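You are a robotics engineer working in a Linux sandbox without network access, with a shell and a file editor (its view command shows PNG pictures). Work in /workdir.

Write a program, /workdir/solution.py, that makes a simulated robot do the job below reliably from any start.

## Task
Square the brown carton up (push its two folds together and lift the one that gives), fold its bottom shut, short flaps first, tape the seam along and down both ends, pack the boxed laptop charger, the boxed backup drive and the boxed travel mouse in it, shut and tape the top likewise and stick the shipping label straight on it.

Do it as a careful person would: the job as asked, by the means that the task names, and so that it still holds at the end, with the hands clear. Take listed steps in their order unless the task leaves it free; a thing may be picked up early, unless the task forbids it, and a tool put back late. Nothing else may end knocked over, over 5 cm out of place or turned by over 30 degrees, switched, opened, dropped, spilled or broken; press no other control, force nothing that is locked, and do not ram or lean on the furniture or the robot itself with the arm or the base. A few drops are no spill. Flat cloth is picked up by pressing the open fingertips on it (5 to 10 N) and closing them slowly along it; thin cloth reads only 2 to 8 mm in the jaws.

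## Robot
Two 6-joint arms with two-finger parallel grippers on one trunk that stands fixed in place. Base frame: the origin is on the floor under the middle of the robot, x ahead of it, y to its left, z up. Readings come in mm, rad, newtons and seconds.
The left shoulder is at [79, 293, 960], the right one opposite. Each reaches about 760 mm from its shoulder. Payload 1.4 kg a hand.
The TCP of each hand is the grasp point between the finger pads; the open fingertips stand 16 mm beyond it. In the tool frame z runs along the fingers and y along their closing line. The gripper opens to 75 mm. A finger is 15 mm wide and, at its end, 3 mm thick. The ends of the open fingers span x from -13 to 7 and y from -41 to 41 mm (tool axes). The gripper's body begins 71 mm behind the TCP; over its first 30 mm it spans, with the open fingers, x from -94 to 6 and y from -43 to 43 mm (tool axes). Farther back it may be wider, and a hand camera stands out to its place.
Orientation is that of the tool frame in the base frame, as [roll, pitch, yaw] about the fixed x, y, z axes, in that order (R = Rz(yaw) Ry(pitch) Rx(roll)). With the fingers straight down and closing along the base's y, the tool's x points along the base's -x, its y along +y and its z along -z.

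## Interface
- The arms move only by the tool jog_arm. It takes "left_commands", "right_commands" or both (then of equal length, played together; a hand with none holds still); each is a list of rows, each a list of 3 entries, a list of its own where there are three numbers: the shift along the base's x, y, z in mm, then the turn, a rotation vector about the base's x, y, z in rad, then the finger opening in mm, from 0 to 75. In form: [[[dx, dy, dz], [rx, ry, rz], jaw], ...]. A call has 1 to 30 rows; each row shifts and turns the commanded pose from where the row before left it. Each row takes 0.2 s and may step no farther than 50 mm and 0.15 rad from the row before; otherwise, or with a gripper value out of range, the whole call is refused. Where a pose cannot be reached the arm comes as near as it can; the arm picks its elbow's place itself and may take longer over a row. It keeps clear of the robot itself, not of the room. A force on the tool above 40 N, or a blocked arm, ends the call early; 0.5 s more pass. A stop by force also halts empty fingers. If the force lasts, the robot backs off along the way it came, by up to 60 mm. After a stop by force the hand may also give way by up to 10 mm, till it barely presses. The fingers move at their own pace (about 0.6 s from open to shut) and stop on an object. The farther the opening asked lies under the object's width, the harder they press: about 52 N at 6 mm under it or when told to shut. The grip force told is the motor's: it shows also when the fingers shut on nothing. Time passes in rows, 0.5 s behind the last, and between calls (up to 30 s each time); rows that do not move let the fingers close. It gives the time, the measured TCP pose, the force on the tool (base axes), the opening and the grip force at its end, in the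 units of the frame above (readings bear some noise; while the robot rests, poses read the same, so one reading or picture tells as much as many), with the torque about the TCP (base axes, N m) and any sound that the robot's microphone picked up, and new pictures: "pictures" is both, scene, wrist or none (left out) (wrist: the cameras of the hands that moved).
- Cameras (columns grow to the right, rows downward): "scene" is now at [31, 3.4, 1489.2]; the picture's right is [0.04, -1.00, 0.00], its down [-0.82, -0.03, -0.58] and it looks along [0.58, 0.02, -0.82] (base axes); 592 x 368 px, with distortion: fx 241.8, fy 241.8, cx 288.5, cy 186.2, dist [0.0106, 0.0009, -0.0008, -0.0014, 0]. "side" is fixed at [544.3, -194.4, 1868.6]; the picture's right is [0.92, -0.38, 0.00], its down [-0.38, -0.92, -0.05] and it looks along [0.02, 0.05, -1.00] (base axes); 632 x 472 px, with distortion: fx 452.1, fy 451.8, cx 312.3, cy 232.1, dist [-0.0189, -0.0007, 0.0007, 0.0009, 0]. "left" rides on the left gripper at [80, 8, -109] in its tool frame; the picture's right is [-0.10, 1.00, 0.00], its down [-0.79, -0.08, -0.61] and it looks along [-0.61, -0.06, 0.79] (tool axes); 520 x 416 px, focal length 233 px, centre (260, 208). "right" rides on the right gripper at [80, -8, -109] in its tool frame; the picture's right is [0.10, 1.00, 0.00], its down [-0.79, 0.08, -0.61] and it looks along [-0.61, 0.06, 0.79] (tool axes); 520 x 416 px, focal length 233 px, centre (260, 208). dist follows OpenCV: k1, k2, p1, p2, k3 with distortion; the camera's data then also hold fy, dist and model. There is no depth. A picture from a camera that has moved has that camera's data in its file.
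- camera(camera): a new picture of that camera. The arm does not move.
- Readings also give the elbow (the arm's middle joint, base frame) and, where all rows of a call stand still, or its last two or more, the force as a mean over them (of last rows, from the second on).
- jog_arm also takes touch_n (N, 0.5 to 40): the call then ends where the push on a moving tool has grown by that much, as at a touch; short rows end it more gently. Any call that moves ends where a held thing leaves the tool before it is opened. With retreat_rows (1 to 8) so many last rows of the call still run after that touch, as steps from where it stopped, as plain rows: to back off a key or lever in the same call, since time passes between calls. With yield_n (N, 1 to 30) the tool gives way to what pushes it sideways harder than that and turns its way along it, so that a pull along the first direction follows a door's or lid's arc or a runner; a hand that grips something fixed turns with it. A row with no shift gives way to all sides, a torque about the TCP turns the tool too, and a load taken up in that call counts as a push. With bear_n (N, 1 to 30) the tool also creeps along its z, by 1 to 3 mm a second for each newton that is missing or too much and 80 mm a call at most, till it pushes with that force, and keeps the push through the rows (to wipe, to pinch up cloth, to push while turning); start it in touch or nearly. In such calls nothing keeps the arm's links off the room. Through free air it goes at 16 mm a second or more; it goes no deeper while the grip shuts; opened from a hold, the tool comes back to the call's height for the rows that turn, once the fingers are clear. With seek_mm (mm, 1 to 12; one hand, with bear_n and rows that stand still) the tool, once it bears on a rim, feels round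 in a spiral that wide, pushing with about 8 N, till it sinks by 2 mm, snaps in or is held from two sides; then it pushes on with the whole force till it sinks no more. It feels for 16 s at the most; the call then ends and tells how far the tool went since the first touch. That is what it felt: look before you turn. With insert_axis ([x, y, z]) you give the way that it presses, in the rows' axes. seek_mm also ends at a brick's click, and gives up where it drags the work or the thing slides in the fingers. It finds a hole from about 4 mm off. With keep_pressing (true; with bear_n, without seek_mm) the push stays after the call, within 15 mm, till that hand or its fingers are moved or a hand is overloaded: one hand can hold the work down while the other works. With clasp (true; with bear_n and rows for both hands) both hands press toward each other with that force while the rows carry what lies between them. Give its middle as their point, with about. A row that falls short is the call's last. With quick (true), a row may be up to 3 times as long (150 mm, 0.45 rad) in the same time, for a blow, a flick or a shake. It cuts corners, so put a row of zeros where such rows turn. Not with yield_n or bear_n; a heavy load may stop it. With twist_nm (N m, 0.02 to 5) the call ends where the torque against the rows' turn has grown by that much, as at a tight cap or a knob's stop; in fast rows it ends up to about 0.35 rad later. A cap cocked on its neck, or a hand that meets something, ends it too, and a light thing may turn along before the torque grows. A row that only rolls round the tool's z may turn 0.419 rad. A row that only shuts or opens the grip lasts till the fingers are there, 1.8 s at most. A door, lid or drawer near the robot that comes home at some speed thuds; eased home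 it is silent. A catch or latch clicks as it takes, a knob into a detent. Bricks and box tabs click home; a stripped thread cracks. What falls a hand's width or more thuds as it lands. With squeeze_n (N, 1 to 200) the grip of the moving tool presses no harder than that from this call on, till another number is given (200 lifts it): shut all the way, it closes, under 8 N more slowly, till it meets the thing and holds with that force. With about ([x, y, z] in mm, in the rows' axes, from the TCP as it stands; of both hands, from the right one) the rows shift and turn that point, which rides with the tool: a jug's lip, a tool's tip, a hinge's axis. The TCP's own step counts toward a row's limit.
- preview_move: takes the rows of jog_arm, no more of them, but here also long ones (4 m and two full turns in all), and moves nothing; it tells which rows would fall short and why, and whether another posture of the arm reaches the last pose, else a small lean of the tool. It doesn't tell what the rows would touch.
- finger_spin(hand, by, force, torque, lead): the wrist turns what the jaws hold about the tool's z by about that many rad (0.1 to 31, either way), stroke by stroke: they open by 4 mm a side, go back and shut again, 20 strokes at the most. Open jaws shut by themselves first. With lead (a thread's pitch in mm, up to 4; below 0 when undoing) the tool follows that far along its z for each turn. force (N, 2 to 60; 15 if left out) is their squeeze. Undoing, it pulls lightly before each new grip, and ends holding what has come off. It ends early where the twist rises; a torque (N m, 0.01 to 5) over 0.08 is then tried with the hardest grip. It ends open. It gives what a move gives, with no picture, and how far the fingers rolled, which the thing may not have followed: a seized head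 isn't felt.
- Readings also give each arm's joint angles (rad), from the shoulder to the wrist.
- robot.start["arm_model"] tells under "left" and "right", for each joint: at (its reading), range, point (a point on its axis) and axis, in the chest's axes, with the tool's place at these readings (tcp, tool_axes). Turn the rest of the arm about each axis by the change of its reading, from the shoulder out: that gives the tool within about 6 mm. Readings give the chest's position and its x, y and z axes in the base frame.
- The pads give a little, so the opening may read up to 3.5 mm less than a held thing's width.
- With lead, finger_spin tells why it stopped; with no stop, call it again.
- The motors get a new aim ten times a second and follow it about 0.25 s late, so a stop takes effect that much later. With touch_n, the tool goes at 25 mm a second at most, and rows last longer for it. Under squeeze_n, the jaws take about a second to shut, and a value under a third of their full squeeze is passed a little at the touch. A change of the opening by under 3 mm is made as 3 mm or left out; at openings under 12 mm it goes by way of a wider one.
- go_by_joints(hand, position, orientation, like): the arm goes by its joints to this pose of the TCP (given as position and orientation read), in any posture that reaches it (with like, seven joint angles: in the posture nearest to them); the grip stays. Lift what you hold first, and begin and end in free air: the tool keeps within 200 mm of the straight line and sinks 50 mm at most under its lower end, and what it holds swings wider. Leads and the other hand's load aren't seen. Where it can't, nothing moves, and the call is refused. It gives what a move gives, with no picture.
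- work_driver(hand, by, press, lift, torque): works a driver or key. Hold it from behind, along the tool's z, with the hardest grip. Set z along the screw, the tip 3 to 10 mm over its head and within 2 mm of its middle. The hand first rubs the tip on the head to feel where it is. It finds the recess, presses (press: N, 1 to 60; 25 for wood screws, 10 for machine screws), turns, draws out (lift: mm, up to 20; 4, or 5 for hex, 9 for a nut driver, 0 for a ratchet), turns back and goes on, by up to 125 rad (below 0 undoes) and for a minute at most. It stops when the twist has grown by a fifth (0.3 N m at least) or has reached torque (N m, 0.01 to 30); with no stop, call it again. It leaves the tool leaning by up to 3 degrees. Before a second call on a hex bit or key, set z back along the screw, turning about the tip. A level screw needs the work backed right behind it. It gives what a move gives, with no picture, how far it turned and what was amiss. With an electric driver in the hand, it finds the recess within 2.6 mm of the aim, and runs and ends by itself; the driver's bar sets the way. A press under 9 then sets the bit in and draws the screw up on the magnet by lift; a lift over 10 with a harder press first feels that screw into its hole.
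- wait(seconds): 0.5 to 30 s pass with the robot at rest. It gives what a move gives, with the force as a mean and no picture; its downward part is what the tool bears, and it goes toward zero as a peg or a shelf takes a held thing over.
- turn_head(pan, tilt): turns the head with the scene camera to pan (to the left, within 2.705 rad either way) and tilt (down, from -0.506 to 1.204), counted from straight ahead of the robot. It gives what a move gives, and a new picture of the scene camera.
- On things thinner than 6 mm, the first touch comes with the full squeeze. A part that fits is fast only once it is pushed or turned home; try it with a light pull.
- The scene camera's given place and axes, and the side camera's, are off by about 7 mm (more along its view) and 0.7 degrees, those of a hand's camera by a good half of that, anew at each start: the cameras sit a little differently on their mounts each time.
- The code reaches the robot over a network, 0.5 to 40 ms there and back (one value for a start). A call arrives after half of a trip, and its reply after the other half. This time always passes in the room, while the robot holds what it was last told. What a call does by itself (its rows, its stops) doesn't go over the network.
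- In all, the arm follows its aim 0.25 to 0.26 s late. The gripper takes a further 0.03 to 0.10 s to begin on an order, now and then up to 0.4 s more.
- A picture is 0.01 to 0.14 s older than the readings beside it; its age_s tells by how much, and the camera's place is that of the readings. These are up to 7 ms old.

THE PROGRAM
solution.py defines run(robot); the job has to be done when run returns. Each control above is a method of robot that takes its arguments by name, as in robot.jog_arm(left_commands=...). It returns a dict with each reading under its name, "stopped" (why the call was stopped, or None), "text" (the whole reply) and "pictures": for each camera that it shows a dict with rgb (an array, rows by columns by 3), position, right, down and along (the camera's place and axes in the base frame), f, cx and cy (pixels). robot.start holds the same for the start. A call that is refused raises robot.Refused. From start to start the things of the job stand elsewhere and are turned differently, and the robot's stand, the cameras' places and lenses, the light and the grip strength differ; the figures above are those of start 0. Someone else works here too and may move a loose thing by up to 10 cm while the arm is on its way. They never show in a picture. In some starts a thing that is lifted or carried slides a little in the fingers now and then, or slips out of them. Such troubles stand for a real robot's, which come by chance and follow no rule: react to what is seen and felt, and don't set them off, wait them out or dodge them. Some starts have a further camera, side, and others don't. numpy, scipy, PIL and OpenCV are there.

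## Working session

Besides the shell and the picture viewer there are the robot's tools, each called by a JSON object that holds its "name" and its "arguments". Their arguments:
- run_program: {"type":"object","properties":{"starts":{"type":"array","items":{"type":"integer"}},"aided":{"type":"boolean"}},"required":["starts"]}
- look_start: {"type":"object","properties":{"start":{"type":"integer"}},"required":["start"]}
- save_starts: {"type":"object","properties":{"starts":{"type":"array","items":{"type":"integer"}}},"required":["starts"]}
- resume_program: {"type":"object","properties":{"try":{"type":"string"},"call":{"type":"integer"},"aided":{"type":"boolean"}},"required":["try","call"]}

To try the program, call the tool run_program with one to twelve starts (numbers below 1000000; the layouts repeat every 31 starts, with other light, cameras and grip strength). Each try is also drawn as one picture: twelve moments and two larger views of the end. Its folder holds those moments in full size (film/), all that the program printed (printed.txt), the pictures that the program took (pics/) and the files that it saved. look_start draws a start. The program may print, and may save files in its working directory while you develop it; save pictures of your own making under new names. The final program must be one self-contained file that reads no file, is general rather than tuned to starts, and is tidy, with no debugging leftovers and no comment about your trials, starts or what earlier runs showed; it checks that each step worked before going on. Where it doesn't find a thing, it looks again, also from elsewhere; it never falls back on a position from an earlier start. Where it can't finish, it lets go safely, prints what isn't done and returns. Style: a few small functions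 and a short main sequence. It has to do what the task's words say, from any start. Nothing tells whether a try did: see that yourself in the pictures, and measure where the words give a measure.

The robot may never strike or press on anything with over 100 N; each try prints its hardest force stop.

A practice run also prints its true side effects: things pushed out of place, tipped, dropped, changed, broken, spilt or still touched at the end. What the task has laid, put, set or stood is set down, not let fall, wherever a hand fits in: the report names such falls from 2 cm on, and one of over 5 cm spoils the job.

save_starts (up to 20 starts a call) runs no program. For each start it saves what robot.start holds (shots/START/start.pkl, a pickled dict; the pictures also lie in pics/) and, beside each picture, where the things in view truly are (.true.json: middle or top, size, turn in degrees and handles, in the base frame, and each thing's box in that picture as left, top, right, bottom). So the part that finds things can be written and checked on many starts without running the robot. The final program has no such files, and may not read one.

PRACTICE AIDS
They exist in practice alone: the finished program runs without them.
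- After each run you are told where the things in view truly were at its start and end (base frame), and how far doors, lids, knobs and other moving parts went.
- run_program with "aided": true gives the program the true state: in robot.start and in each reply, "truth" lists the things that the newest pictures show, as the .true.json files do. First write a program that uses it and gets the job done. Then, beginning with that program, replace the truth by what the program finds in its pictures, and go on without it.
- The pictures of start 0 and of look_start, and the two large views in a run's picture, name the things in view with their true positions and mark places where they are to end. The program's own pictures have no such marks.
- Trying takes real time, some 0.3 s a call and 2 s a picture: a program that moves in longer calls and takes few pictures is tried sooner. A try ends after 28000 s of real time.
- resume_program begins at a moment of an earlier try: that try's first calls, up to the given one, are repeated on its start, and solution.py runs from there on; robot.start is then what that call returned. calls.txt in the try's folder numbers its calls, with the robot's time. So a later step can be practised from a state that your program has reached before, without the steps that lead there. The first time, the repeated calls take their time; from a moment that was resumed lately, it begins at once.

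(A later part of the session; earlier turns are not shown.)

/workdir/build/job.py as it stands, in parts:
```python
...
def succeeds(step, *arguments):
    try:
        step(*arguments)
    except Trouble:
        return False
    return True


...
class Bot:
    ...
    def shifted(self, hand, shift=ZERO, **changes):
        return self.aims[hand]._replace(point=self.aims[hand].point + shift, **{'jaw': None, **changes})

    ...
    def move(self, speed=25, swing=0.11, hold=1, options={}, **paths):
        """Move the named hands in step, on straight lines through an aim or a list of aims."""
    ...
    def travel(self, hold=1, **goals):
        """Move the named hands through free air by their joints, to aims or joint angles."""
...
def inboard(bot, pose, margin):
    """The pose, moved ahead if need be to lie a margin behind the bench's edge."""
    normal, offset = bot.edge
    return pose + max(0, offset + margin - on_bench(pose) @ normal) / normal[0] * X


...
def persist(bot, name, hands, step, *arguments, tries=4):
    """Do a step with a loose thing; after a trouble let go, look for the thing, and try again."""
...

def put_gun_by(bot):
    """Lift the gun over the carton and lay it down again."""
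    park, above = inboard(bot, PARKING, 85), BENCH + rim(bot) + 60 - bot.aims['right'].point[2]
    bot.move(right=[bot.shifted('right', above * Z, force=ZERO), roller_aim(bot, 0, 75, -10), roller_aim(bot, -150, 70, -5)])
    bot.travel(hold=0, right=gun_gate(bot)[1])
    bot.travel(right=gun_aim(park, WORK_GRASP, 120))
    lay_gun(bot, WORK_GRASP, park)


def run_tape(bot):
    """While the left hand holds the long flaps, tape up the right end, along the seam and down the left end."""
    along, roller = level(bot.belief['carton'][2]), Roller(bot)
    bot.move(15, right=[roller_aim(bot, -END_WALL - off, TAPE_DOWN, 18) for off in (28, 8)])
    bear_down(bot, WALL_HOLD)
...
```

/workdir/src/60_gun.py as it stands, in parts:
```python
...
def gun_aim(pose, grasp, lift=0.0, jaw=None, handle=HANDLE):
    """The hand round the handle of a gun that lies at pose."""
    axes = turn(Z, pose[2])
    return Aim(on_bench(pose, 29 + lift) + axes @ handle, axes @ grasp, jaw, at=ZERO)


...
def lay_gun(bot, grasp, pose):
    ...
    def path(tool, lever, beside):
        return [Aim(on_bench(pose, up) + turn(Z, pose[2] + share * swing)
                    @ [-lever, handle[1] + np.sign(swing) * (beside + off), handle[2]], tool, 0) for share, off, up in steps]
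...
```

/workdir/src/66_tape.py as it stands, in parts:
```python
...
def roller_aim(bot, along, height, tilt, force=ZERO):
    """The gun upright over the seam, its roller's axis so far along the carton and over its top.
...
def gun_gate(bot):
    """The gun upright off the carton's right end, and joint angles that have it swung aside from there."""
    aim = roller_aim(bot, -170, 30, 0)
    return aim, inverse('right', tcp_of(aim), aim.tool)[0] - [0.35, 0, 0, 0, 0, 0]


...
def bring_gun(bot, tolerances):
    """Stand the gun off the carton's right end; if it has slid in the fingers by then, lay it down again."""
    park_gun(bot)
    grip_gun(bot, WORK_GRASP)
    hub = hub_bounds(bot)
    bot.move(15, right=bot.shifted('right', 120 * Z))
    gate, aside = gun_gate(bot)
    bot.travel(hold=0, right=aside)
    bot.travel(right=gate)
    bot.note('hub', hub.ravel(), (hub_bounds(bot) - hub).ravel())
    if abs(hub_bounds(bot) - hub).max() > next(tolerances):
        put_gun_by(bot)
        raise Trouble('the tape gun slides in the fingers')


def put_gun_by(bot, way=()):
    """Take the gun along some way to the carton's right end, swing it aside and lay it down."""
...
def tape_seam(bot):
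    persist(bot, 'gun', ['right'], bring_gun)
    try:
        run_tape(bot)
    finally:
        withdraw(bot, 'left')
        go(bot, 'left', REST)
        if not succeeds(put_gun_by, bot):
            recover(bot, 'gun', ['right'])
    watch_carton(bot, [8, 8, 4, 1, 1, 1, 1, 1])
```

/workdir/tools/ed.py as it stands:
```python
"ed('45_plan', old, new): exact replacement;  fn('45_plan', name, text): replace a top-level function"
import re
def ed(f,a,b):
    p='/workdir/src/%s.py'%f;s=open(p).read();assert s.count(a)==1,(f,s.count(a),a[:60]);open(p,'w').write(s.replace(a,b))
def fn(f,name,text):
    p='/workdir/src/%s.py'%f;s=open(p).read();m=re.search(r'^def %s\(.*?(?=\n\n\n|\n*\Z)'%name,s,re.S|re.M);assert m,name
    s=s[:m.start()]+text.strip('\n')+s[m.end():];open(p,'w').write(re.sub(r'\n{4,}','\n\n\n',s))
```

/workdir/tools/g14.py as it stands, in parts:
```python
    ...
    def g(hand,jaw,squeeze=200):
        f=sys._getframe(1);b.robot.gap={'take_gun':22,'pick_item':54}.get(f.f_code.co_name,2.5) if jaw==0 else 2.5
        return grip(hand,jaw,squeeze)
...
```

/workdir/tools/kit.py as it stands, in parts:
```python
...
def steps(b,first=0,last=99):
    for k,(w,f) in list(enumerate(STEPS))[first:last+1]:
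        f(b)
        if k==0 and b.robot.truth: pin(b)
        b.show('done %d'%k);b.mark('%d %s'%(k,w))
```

```bash
cd /workdir && sed -i "s/'take_gun':22/'grip_gun':22/" tools/g14.py && python3 - <<'EOF'
import sys; sys.path.insert(0,'tools')
from ed import *
fn('66_tape','put_gun_by','''def put_gun_by(bot):
    """Swing the gun aside from the carton's right end, and lay it down."""
    park = inboard(bot, PARKING, 85)
    bot.travel(hold=0, right=gun_gate(bot)[1])
    bot.travel(right=gun_aim(park, WORK_GRASP, 120))
    lay_gun(bot, WORK_GRASP, park)


def take_gun_away(bot):
    above = BENCH + rim(bot) + 60 - bot.aims['right'].point[2]
    bot.move(right=[bot.shifted('right', above * Z, force=ZERO), roller_aim(bot, 0, 75, -10), roller_aim(bot, -150, 70, -5)])
    put_gun_by(bot)
''')
ed('66_tape',"    persist(bot, 'gun', ['right'], bring_gun)\n","    persist(bot, 'gun', ['right'], bring_gun, iter((12, 12, 20, 30, 45, 60)), tries=6)\n")
ed('66_tape',"if not succeeds(put_gun_by, bot):","if not succeeds(take_gun_away, bot):")
EOF
cat src/70_pack.py src/72_label.py src/61_slide.py
```

```text
# ---------------------------------------------------------------- packing

PACKING = {'charger': (1, 0), 'drive': (-1, 0), 'mouse': (-1, ITEMS['drive'][3])}
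ROW, ITEM_SQUEEZE, OVER_FLAPS = 28.0, 18, 240.0
Grasp = namedtuple('Grasp', 'axes at')
Grasp.__doc__ = "The tool frame in an item's axes, and the middle of the item's top in the tool frame."


def item_grasps(pitches=(0,), tilts=(0,), twists=(0,), offsets=(0,)):
    """Grasps across an item's width, the straightest first."""
    ways = sorted(product(pitches, tilts, twists, offsets), key=lambda way: np.abs(way) @ [1, 5, 3, 2])
    return [Grasp(axes, offset * axes[0]) for pitch, tilt, twist, offset in ways for side in (1, -1)
            for axes in [turn(Z, twist) @ turn(X, tilt) @ frame(-Z, side * X) @ turn(Y, pitch)]]


GRASPS = {'right': item_grasps(), 'left': item_grasps(range(-40, 31, 10), (0, 10, -10), (0, 12, -12), (0, 24, -24))}


def item_path(name, pose, grasp, opened=True):
    """Aims from above down to the top of an item that lies at pose."""
    top, tool = on_bench(pose, ITEMS[name][3] + 3), turn(Z, pose[2]) @ grasp.axes
    jaw = min(75, ITEMS[name][2] + 16 + 30 * np.sqrt(1 - grasp.axes[1, 1] ** 2)) if opened else None
    return [Aim(top + up * Z - back * tool[:, 2], tool, jaw, at=grasp.at) for up, back in ((30, 45), (20, 12), (0, 0))]


def item_bulk(name):
    """Points on an item's sides, about the middle of its top."""
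    _, length, width, height = ITEMS[name]
    return np.array(list(product(np.linspace(-length, length, 5) / 2, (-width / 2, width / 2), (0, -height))))


def pick_path(bot, hand, name):
    return choose(bot, hand, (item_path(name, bot.belief[name], grasp) for grasp in GRASPS[hand]),
                  [obstacles(bot, [name])], enough=14, needed=5 if hand == 'right' else -3)


def pick_item(bot, hand, name):
    """Go over an item, look whether it is still there, and lift it; gives the grasp once the fingers have straightened it."""
    go(bot, other_hand(hand), REST)
    hover = pick_path(bot, hand, name)[0]
    grasp = Grasp(turn(Z, -bot.belief[name][2]) @ hover.tool, hover.at)
    go(bot, hand, hover)
    confirm(bot, name, hand)
    aims = item_path(name, bot.belief[name], grasp, False)
    bot.move(10, hold=0, **{hand: aims[1]})
    bot.arrive(hand, aims[2])
    if not -5 < bot.grip(hand, 0, ITEM_SQUEEZE) - ITEMS[name][2] < 8:
        raise Trouble(f'the {name} is not in the fingers')
    bot.belief.drop(name)
    bot.loads[hand] = Load(1.5, grasp.at, item_bulk(name) @ grasp.axes + grasp.at)
    bot.move(15, **{hand: aims[1::-1]})
    return Grasp(frame(-Z, X) @ rot(np.arcsin(grasp.axes[2, 0]) * Y), grasp.at * [1, 0, 1])


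def put_item(bot, hand, name, aims):
    """Lower an item along some aims till it is down, let it go, and come back the same way."""
    go(bot, hand, aims[0])
    with suppress(Trouble):
        bot.move(15, hold=0, **{hand: aims[:-2]})
        lead = bot.arrive(hand, aims[-2])
        bot.move(6, hold=2, **{hand: aims[-1]._replace(point=aims[-1].point + lead)})
    bot.show('put ' + name)
    bot.grip(hand, ITEMS[name][2] + 5)
    bot.loads[hand], height = Load(), bot.where(hand, aims[0].at).point[2]
    bot.move(18, **{hand: [aim for aim in aims[-2:0:-1] if aim.point[2] > height] + aims[:1]})


def hand_over(bot, name):
    """Set an item down with the left hand where the right one can take it."""
    grasp, walls = pick_item(bot, 'left', name), obstacles(bot)

    def room(spot):
        outline = on_bench(spot, ITEMS[name][3]) + item_bulk(name) @ turn(Z, spot[2]).T
        yield min((outline @ bot.edge[0] - bot.edge[1]).min(), clearance(outline, walls))
        for hand, grasps in (('left', [grasp]), ('right', GRASPS['right'])):
            yield max(min(ease(hand, aim, 75, walls) for aim in item_path(name, spot, g)[::2]) for g in grasps)
    spots = sorted(product(range(300, 501, 20), range(-40, 161, 20), range(0, 360, 15)),
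                   key=lambda spot: np.linalg.norm(np.subtract(spot, (340, 60, 140))))
    spot, least = best_of(spots, room, 18)
    bot.note('spot', spot, least)
    put_item(bot, 'left', name, item_path(name, spot, grasp, False))
    bot.belief.set(name, spot, [5, 5, 4], partial(item_shape, name))


def stow_path(bot, name):
    """Aims from over the flaps down to an item's place in the carton; the hand's body stays near the middle."""
    (origin, u, v), (row, under) = placed(bot.belief['carton']), PACKING[name]
    heights = [*np.linspace(OVER_FLAPS, 85 + under / 2, 7), 2 * BOARD + under + ITEMS[name][3] + 11]
    return [Aim(origin - 4 * u + np.interp(height, [105, 180], [row * ROW, 0]) * v + height * Z,
                turn(u, np.interp(height, [105, OVER_FLAPS], [row * 15, -16])) @ frame(-Z, u), at=ZERO)
            for height in heights]


def pack(bot, name):
    if not succeeds(pick_path, bot, 'right', name):
        hand_over(bot, name)
    pick_item(bot, 'right', name)
    go(bot, 'right', stow_path(bot, name)[0])
    glance(bot, ['scene', 'right'], 'carton', [4, 4, 2, 1, 3, 3, 3, 3])
    if bot.gap('right') < ITEMS[name][2] - 5:
        raise Trouble(f'the {name} has slipped from the fingers')
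    put_item(bot, 'right', name, stow_path(bot, name))


def pack_all(bot):
    for name in PACKING:
        persist(bot, name, HANDS, pack, name)
    watch_carton(bot, [8, 8, 4, 1, 4, 4, 4, 4])


# ---------------------------------------------------------------- the label

LABEL_LONG, LABEL_WIDE, FEEDER_TOP, OFF_SEAM = 114.0, 76.0, 75.0, 18.0


def label_aim(point, heading, slope, grasp, jaw=None, along=2.0):
    """The hand on the end of a label that points along a heading and down; a place along the label is at point."""
    return Aim(point, reaching(heading, slope) @ grasp, jaw, at=along * grasp[2])


def peel_path(bot, grasp):
    origin, _, v = placed(bot.belief['feeder'])
    end, heading = origin - LABEL_LONG / 2 * v + FEEDER_TOP * Z, heading_of(v)
    return [label_aim(end + out * v + up * Z, heading, 20, grasp, jaw) for out, up, jaw in
            ((-56, 20, 30), (0, 0, 30), (-20, 6, 0), (-80, 46, 0), (-90, 110, 0))]


def on_top(bot, along, across, up=0.0):
    """A point over the shut carton, measured from the middle of the label's place."""
    origin, u, v = placed(bot.belief['carton'])
    return origin + along * u + (OFF_SEAM + across) * v + (UPRIGHT + BOARD / 2 + up) * Z


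def lay_path(bot, grasp):
    """Aims that touch the label's free end down, and then draw the open fingers off it."""
    heading = bot.belief['carton'][2] - 180
    return [label_aim(on_top(bot, back - LABEL_LONG / 2, 0, up), heading, slope, grasp, jaw, LABEL_LONG + 2)
            for back, up, slope, jaw in ((0, 50, 25, 0), (0, 8, 25, 0), (0, 0, 15, 0), (40, 8, 15, 12), (70, 50, 25, 12))]


def label_grasp(bot):
    grasps = [turn(Z, roll) @ turn(Y, lean) for lean in (0, 12, -12, 24, -24, 36, -36) for roll in (90, -90)]
    walls = obstacles(bot, touched=['feeder', 'carton'])
    aims = choose(bot, 'left', (peel_path(bot, grasp) + lay_path(bot, grasp) for grasp in grasps), [walls], enough=12)
    return reaching(bot.belief['feeder'][2] + 90, 20).T @ aims[0].tool


def take_label(bot):
    """Pinch the end of the label that overhangs the feeder, and draw it off; gives the grasp."""
    go(bot, 'right', REST)
    look_at(bot, 'left', on_bench(bot.belief['feeder'], FEEDER_TOP))
    confirm(bot, 'feeder', 'left')
    grasp = label_grasp(bot)
    go(bot, 'left', peel_path(bot, grasp)[0])
    glance(bot, ['scene', 'left'], 'feeder', [3, 3, 2])
    aims = peel_path(bot, grasp)
    lead = bot.arrive('left', aims[1])
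    bot.show('at label', 'left')
    bot.grip('left', 0)
    bot.move(5, left=aims[2]._replace(point=aims[2].point + lead))
    bot.move(8, left=aims[3:])
    outline = list(product((-LABEL_WIDE / 2, LABEL_WIDE / 2), (-10, 10), np.linspace(0, LABEL_LONG, 4)))
    bot.loads['left'] = Load(bulk=np.array(outline)[:, [1, 0, 2]] @ grasp)
    bot.show('label')
    return grasp


def dab(bot, aim):
    bot.move(15, hold=0, right=[aim._replace(point=aim.point + up * Z) for up in (10, 3)])
    bot.move(right=aim._replace(force=-12 * Z))
    bot.move(hold=0, right=aim._replace(point=aim.point + 10 * Z))


def stick_label(bot, grasp):
    """Lay the label along the seam, pin its free end, let go, and press it on all over."""
    go(bot, 'left', lay_path(bot, grasp)[0])
    glance(bot, CAMERAS, 'carton', [4, 4, 2, 0.3, 1, 1, 1, 1])
    aims, along = lay_path(bot, grasp), level(bot.belief['carton'][2])
    pin = choose(bot, 'right', ([Aim(on_top(bot, -38, 0, up), tool, 0) for up in (45, 12, 0)] for tool in TOOLS
                                if tool[2, 2] < -0.7 and -0.2 < along @ tool[:, 2] < 0.3),
                 [obstacles(bot, touched=['carton'])], aims[2:3], 20)
    bot.move(10, left=aims[1])
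    bot.arrive('left', aims[2], 8)
    bot.loads['left'] = Load()
    go(bot, 'right', pin[0])
    bot.move(8, right=pin[1:])
    bot.move(right=bot.shifted('right', force=-8 * Z))
    bot.show('pinned', 'left')
    bot.grip('left', 12)
    bot.move(8, left=aims[3:])
    bot.show('laid', 'left')
    go(bot, 'left', REST)
    bot.move(right=pin[0])
    spots = [(place, across) for place in (-19, 0, 19) for across in (0, 14, 28, -14, -28)]
    aims = choose(bot, 'right', ([Aim(on_top(bot, *spot), tool, 54) for spot in spots]
                                 for tool in straddling(along, (80, 70, 60))), [obstacles(bot, ['carton'])])
    go(bot, 'right', aims[0]._replace(point=aims[0].point + 45 * Z))
    for aim in aims:
        dab(bot, aim)
    withdraw(bot, 'right')
    go(bot, 'right', REST)


def label_carton(bot):
    stick_label(bot, persist(bot, 'feeder', ['left'], take_label))


# ---------------------------------------------------------------- sliding the flat carton within reach

FLAT_PLACES = np.array([[450, -128, -91], [445, -150, -92], [438, -172, -93], [408, -112, -106]])
FLAT_HALF, GYRATION = ((LONG + SHORT) / 2 + 2, WALL / 2 + FLAP), 115.0


def flat_middle(pose):
    return on_bench(pose) + SHORT / 2 * level(pose[2])


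def astray(pose, goal):
    """How far the flat carton is from a goal; too near counts more, since there is no room to push it away."""
    miss = flat_middle(pose) - flat_middle(goal)
    return np.linalg.norm(np.r_[miss, 3.5 * wrap(pose[2] - goal[2])]) + 3 * max(0, -12 - miss[0])


def slid(pose, side, lever, distance):
    """The flat carton's pose once it has been pushed on one of its sides, off the middle by a lever."""
    spin = -np.degrees(lever * distance / GYRATION ** 2)
    middle = flat_middle(pose) + distance * np.sinc(spin / 360) * level(pose[2] + 90 * side + spin / 2)
    return np.r_[(middle - SHORT / 2 * level(pose[2] + spin))[:2], pose[2] + spin]


def stroke_paths(hand, pose, side, lever, distance):
    """Ways for the fingertips, open or shut, to skim over the bench and push the flat carton's edge."""
    inward, along = level(pose[2] + 90 * side), level(pose[2] + 90 * side + 90)
    edge = flat_middle(pose) - FLAT_HALF[side % 2] * inward + lever * along
    poses = [slid(pose, side, lever, share * distance) for share in (0, 0.33, 0.67, 1)]
    straight = heading_of(edge - shoulder(hand))
    hands = [(tool, 75) for tool in straddling(along, (90, 105, 80, 120, 60, 130, 50))]
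    hands += [(reaching(straight + off, slope, roll), 0) for slope in (85, 65, 45) for off in (0, 35, -35) for roll in (0, 90, -90)]
    for tool, jaw in hands:
        if tool[:, 0] @ inward > -0.4 or tool[:, 2] @ inward > -0.1:
            touch = Aim(edge + 3.5 * Z, tool, jaw, at=foremost(tool, 0.3 * inward - Z))
            clear = [touch._replace(point=touch.point - back * inward + up * Z) for back, up in ((36, 50), (36, 7), (22, 0))]
            yield clear + [carried(touch, pose, there) for there in poses] + [carried(clear[0], pose, poses[-1])]


def plan_stroke(bot, goal):
    """The hand and its aims for the best push that is free to be made."""
    pose, walls = bot.belief['carton'], obstacles(bot, ['carton'])
    pushes = [(side, share * (FLAT_HALF[1 - side % 2] - 48), distance) for side in range(4)
              for share in np.linspace(-1, 1, 9) for distance in (12, 20, 32, 48, 70)]
    for push in sorted(pushes, key=lambda push: astray(slid(pose, *push), goal))[:80]:
        swept = edge_points(solid for share in (0.5, 1) for solid in flat_shape(slid(pose, *push[:2], share * push[2])))
        for hand in HANDS[::-1] if clearance(swept, walls) > 8 else ():
            aims, least = best_of(stroke_paths(hand, pose, *push), lambda aims: (ease(hand, aim, aim.jaw, walls) for aim in aims), 9)
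            if least > 4:
                bot.note('push', np.round(push), hand, aims[0].jaw, describe(aims[0].tool), round(least), slid(pose, *push))
                return hand, aims
    raise Trouble('there is no room to slide the carton')


def slide_flat(bot):
    """Push the flat carton about till both hands can reach its folds."""
    walls = obstacles(bot, ['carton'])

    def room(place):
        yield max(ease('left', aims[-1], 0, walls) for aims in stop_paths(place + 14 * Y))
        yield clearance(edge_points(tube_shape([*(place + 20 * Y), 135])[-1:]), walls) - 10
        yield 5 * clearance(edge_points(flat_shape(place)), walls)
    goal = best_of(FLAT_PLACES, room, 8)[0]
    for _ in range(10):
        if astray(bot.belief['carton'], goal) < 22:
            return
        hand, aims = plan_stroke(bot, goal)
        go(bot, other_hand(hand), REST)
        go(bot, hand, aims[0])
        confirm(bot, 'carton', hand)
        bot.move(12, hold=0, **{hand: aims[1:3]})
        bot.move(7, **{hand: aims[3:-1]})
        bot.move(15, **{hand: aims[-1]})
        views = [bot.snap(hand)]
        go(bot, hand, REST)
        views.append(bot.snap('scene'))
        find(bot, views, 'carton')
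        refine(bot.belief, views, (14, 9, 6, 4))
    raise Trouble('the flat carton does not come to its place')
```

```bash
cd /workdir && tools/sol <<'EOF'
steps(b)
EOF
python3 tools/g14.py 146_start57 4 5 5 0 3 2>&1 | tail -8
```

```text
Traceback (most recent call last):
  File "/workdir/tools/g14.py", line 15, in <module>
    for place in eval(sys.argv[5]):
                 ~~~~^^^^^^^^^^^^^
TypeError: 'int' object is not iterable
```

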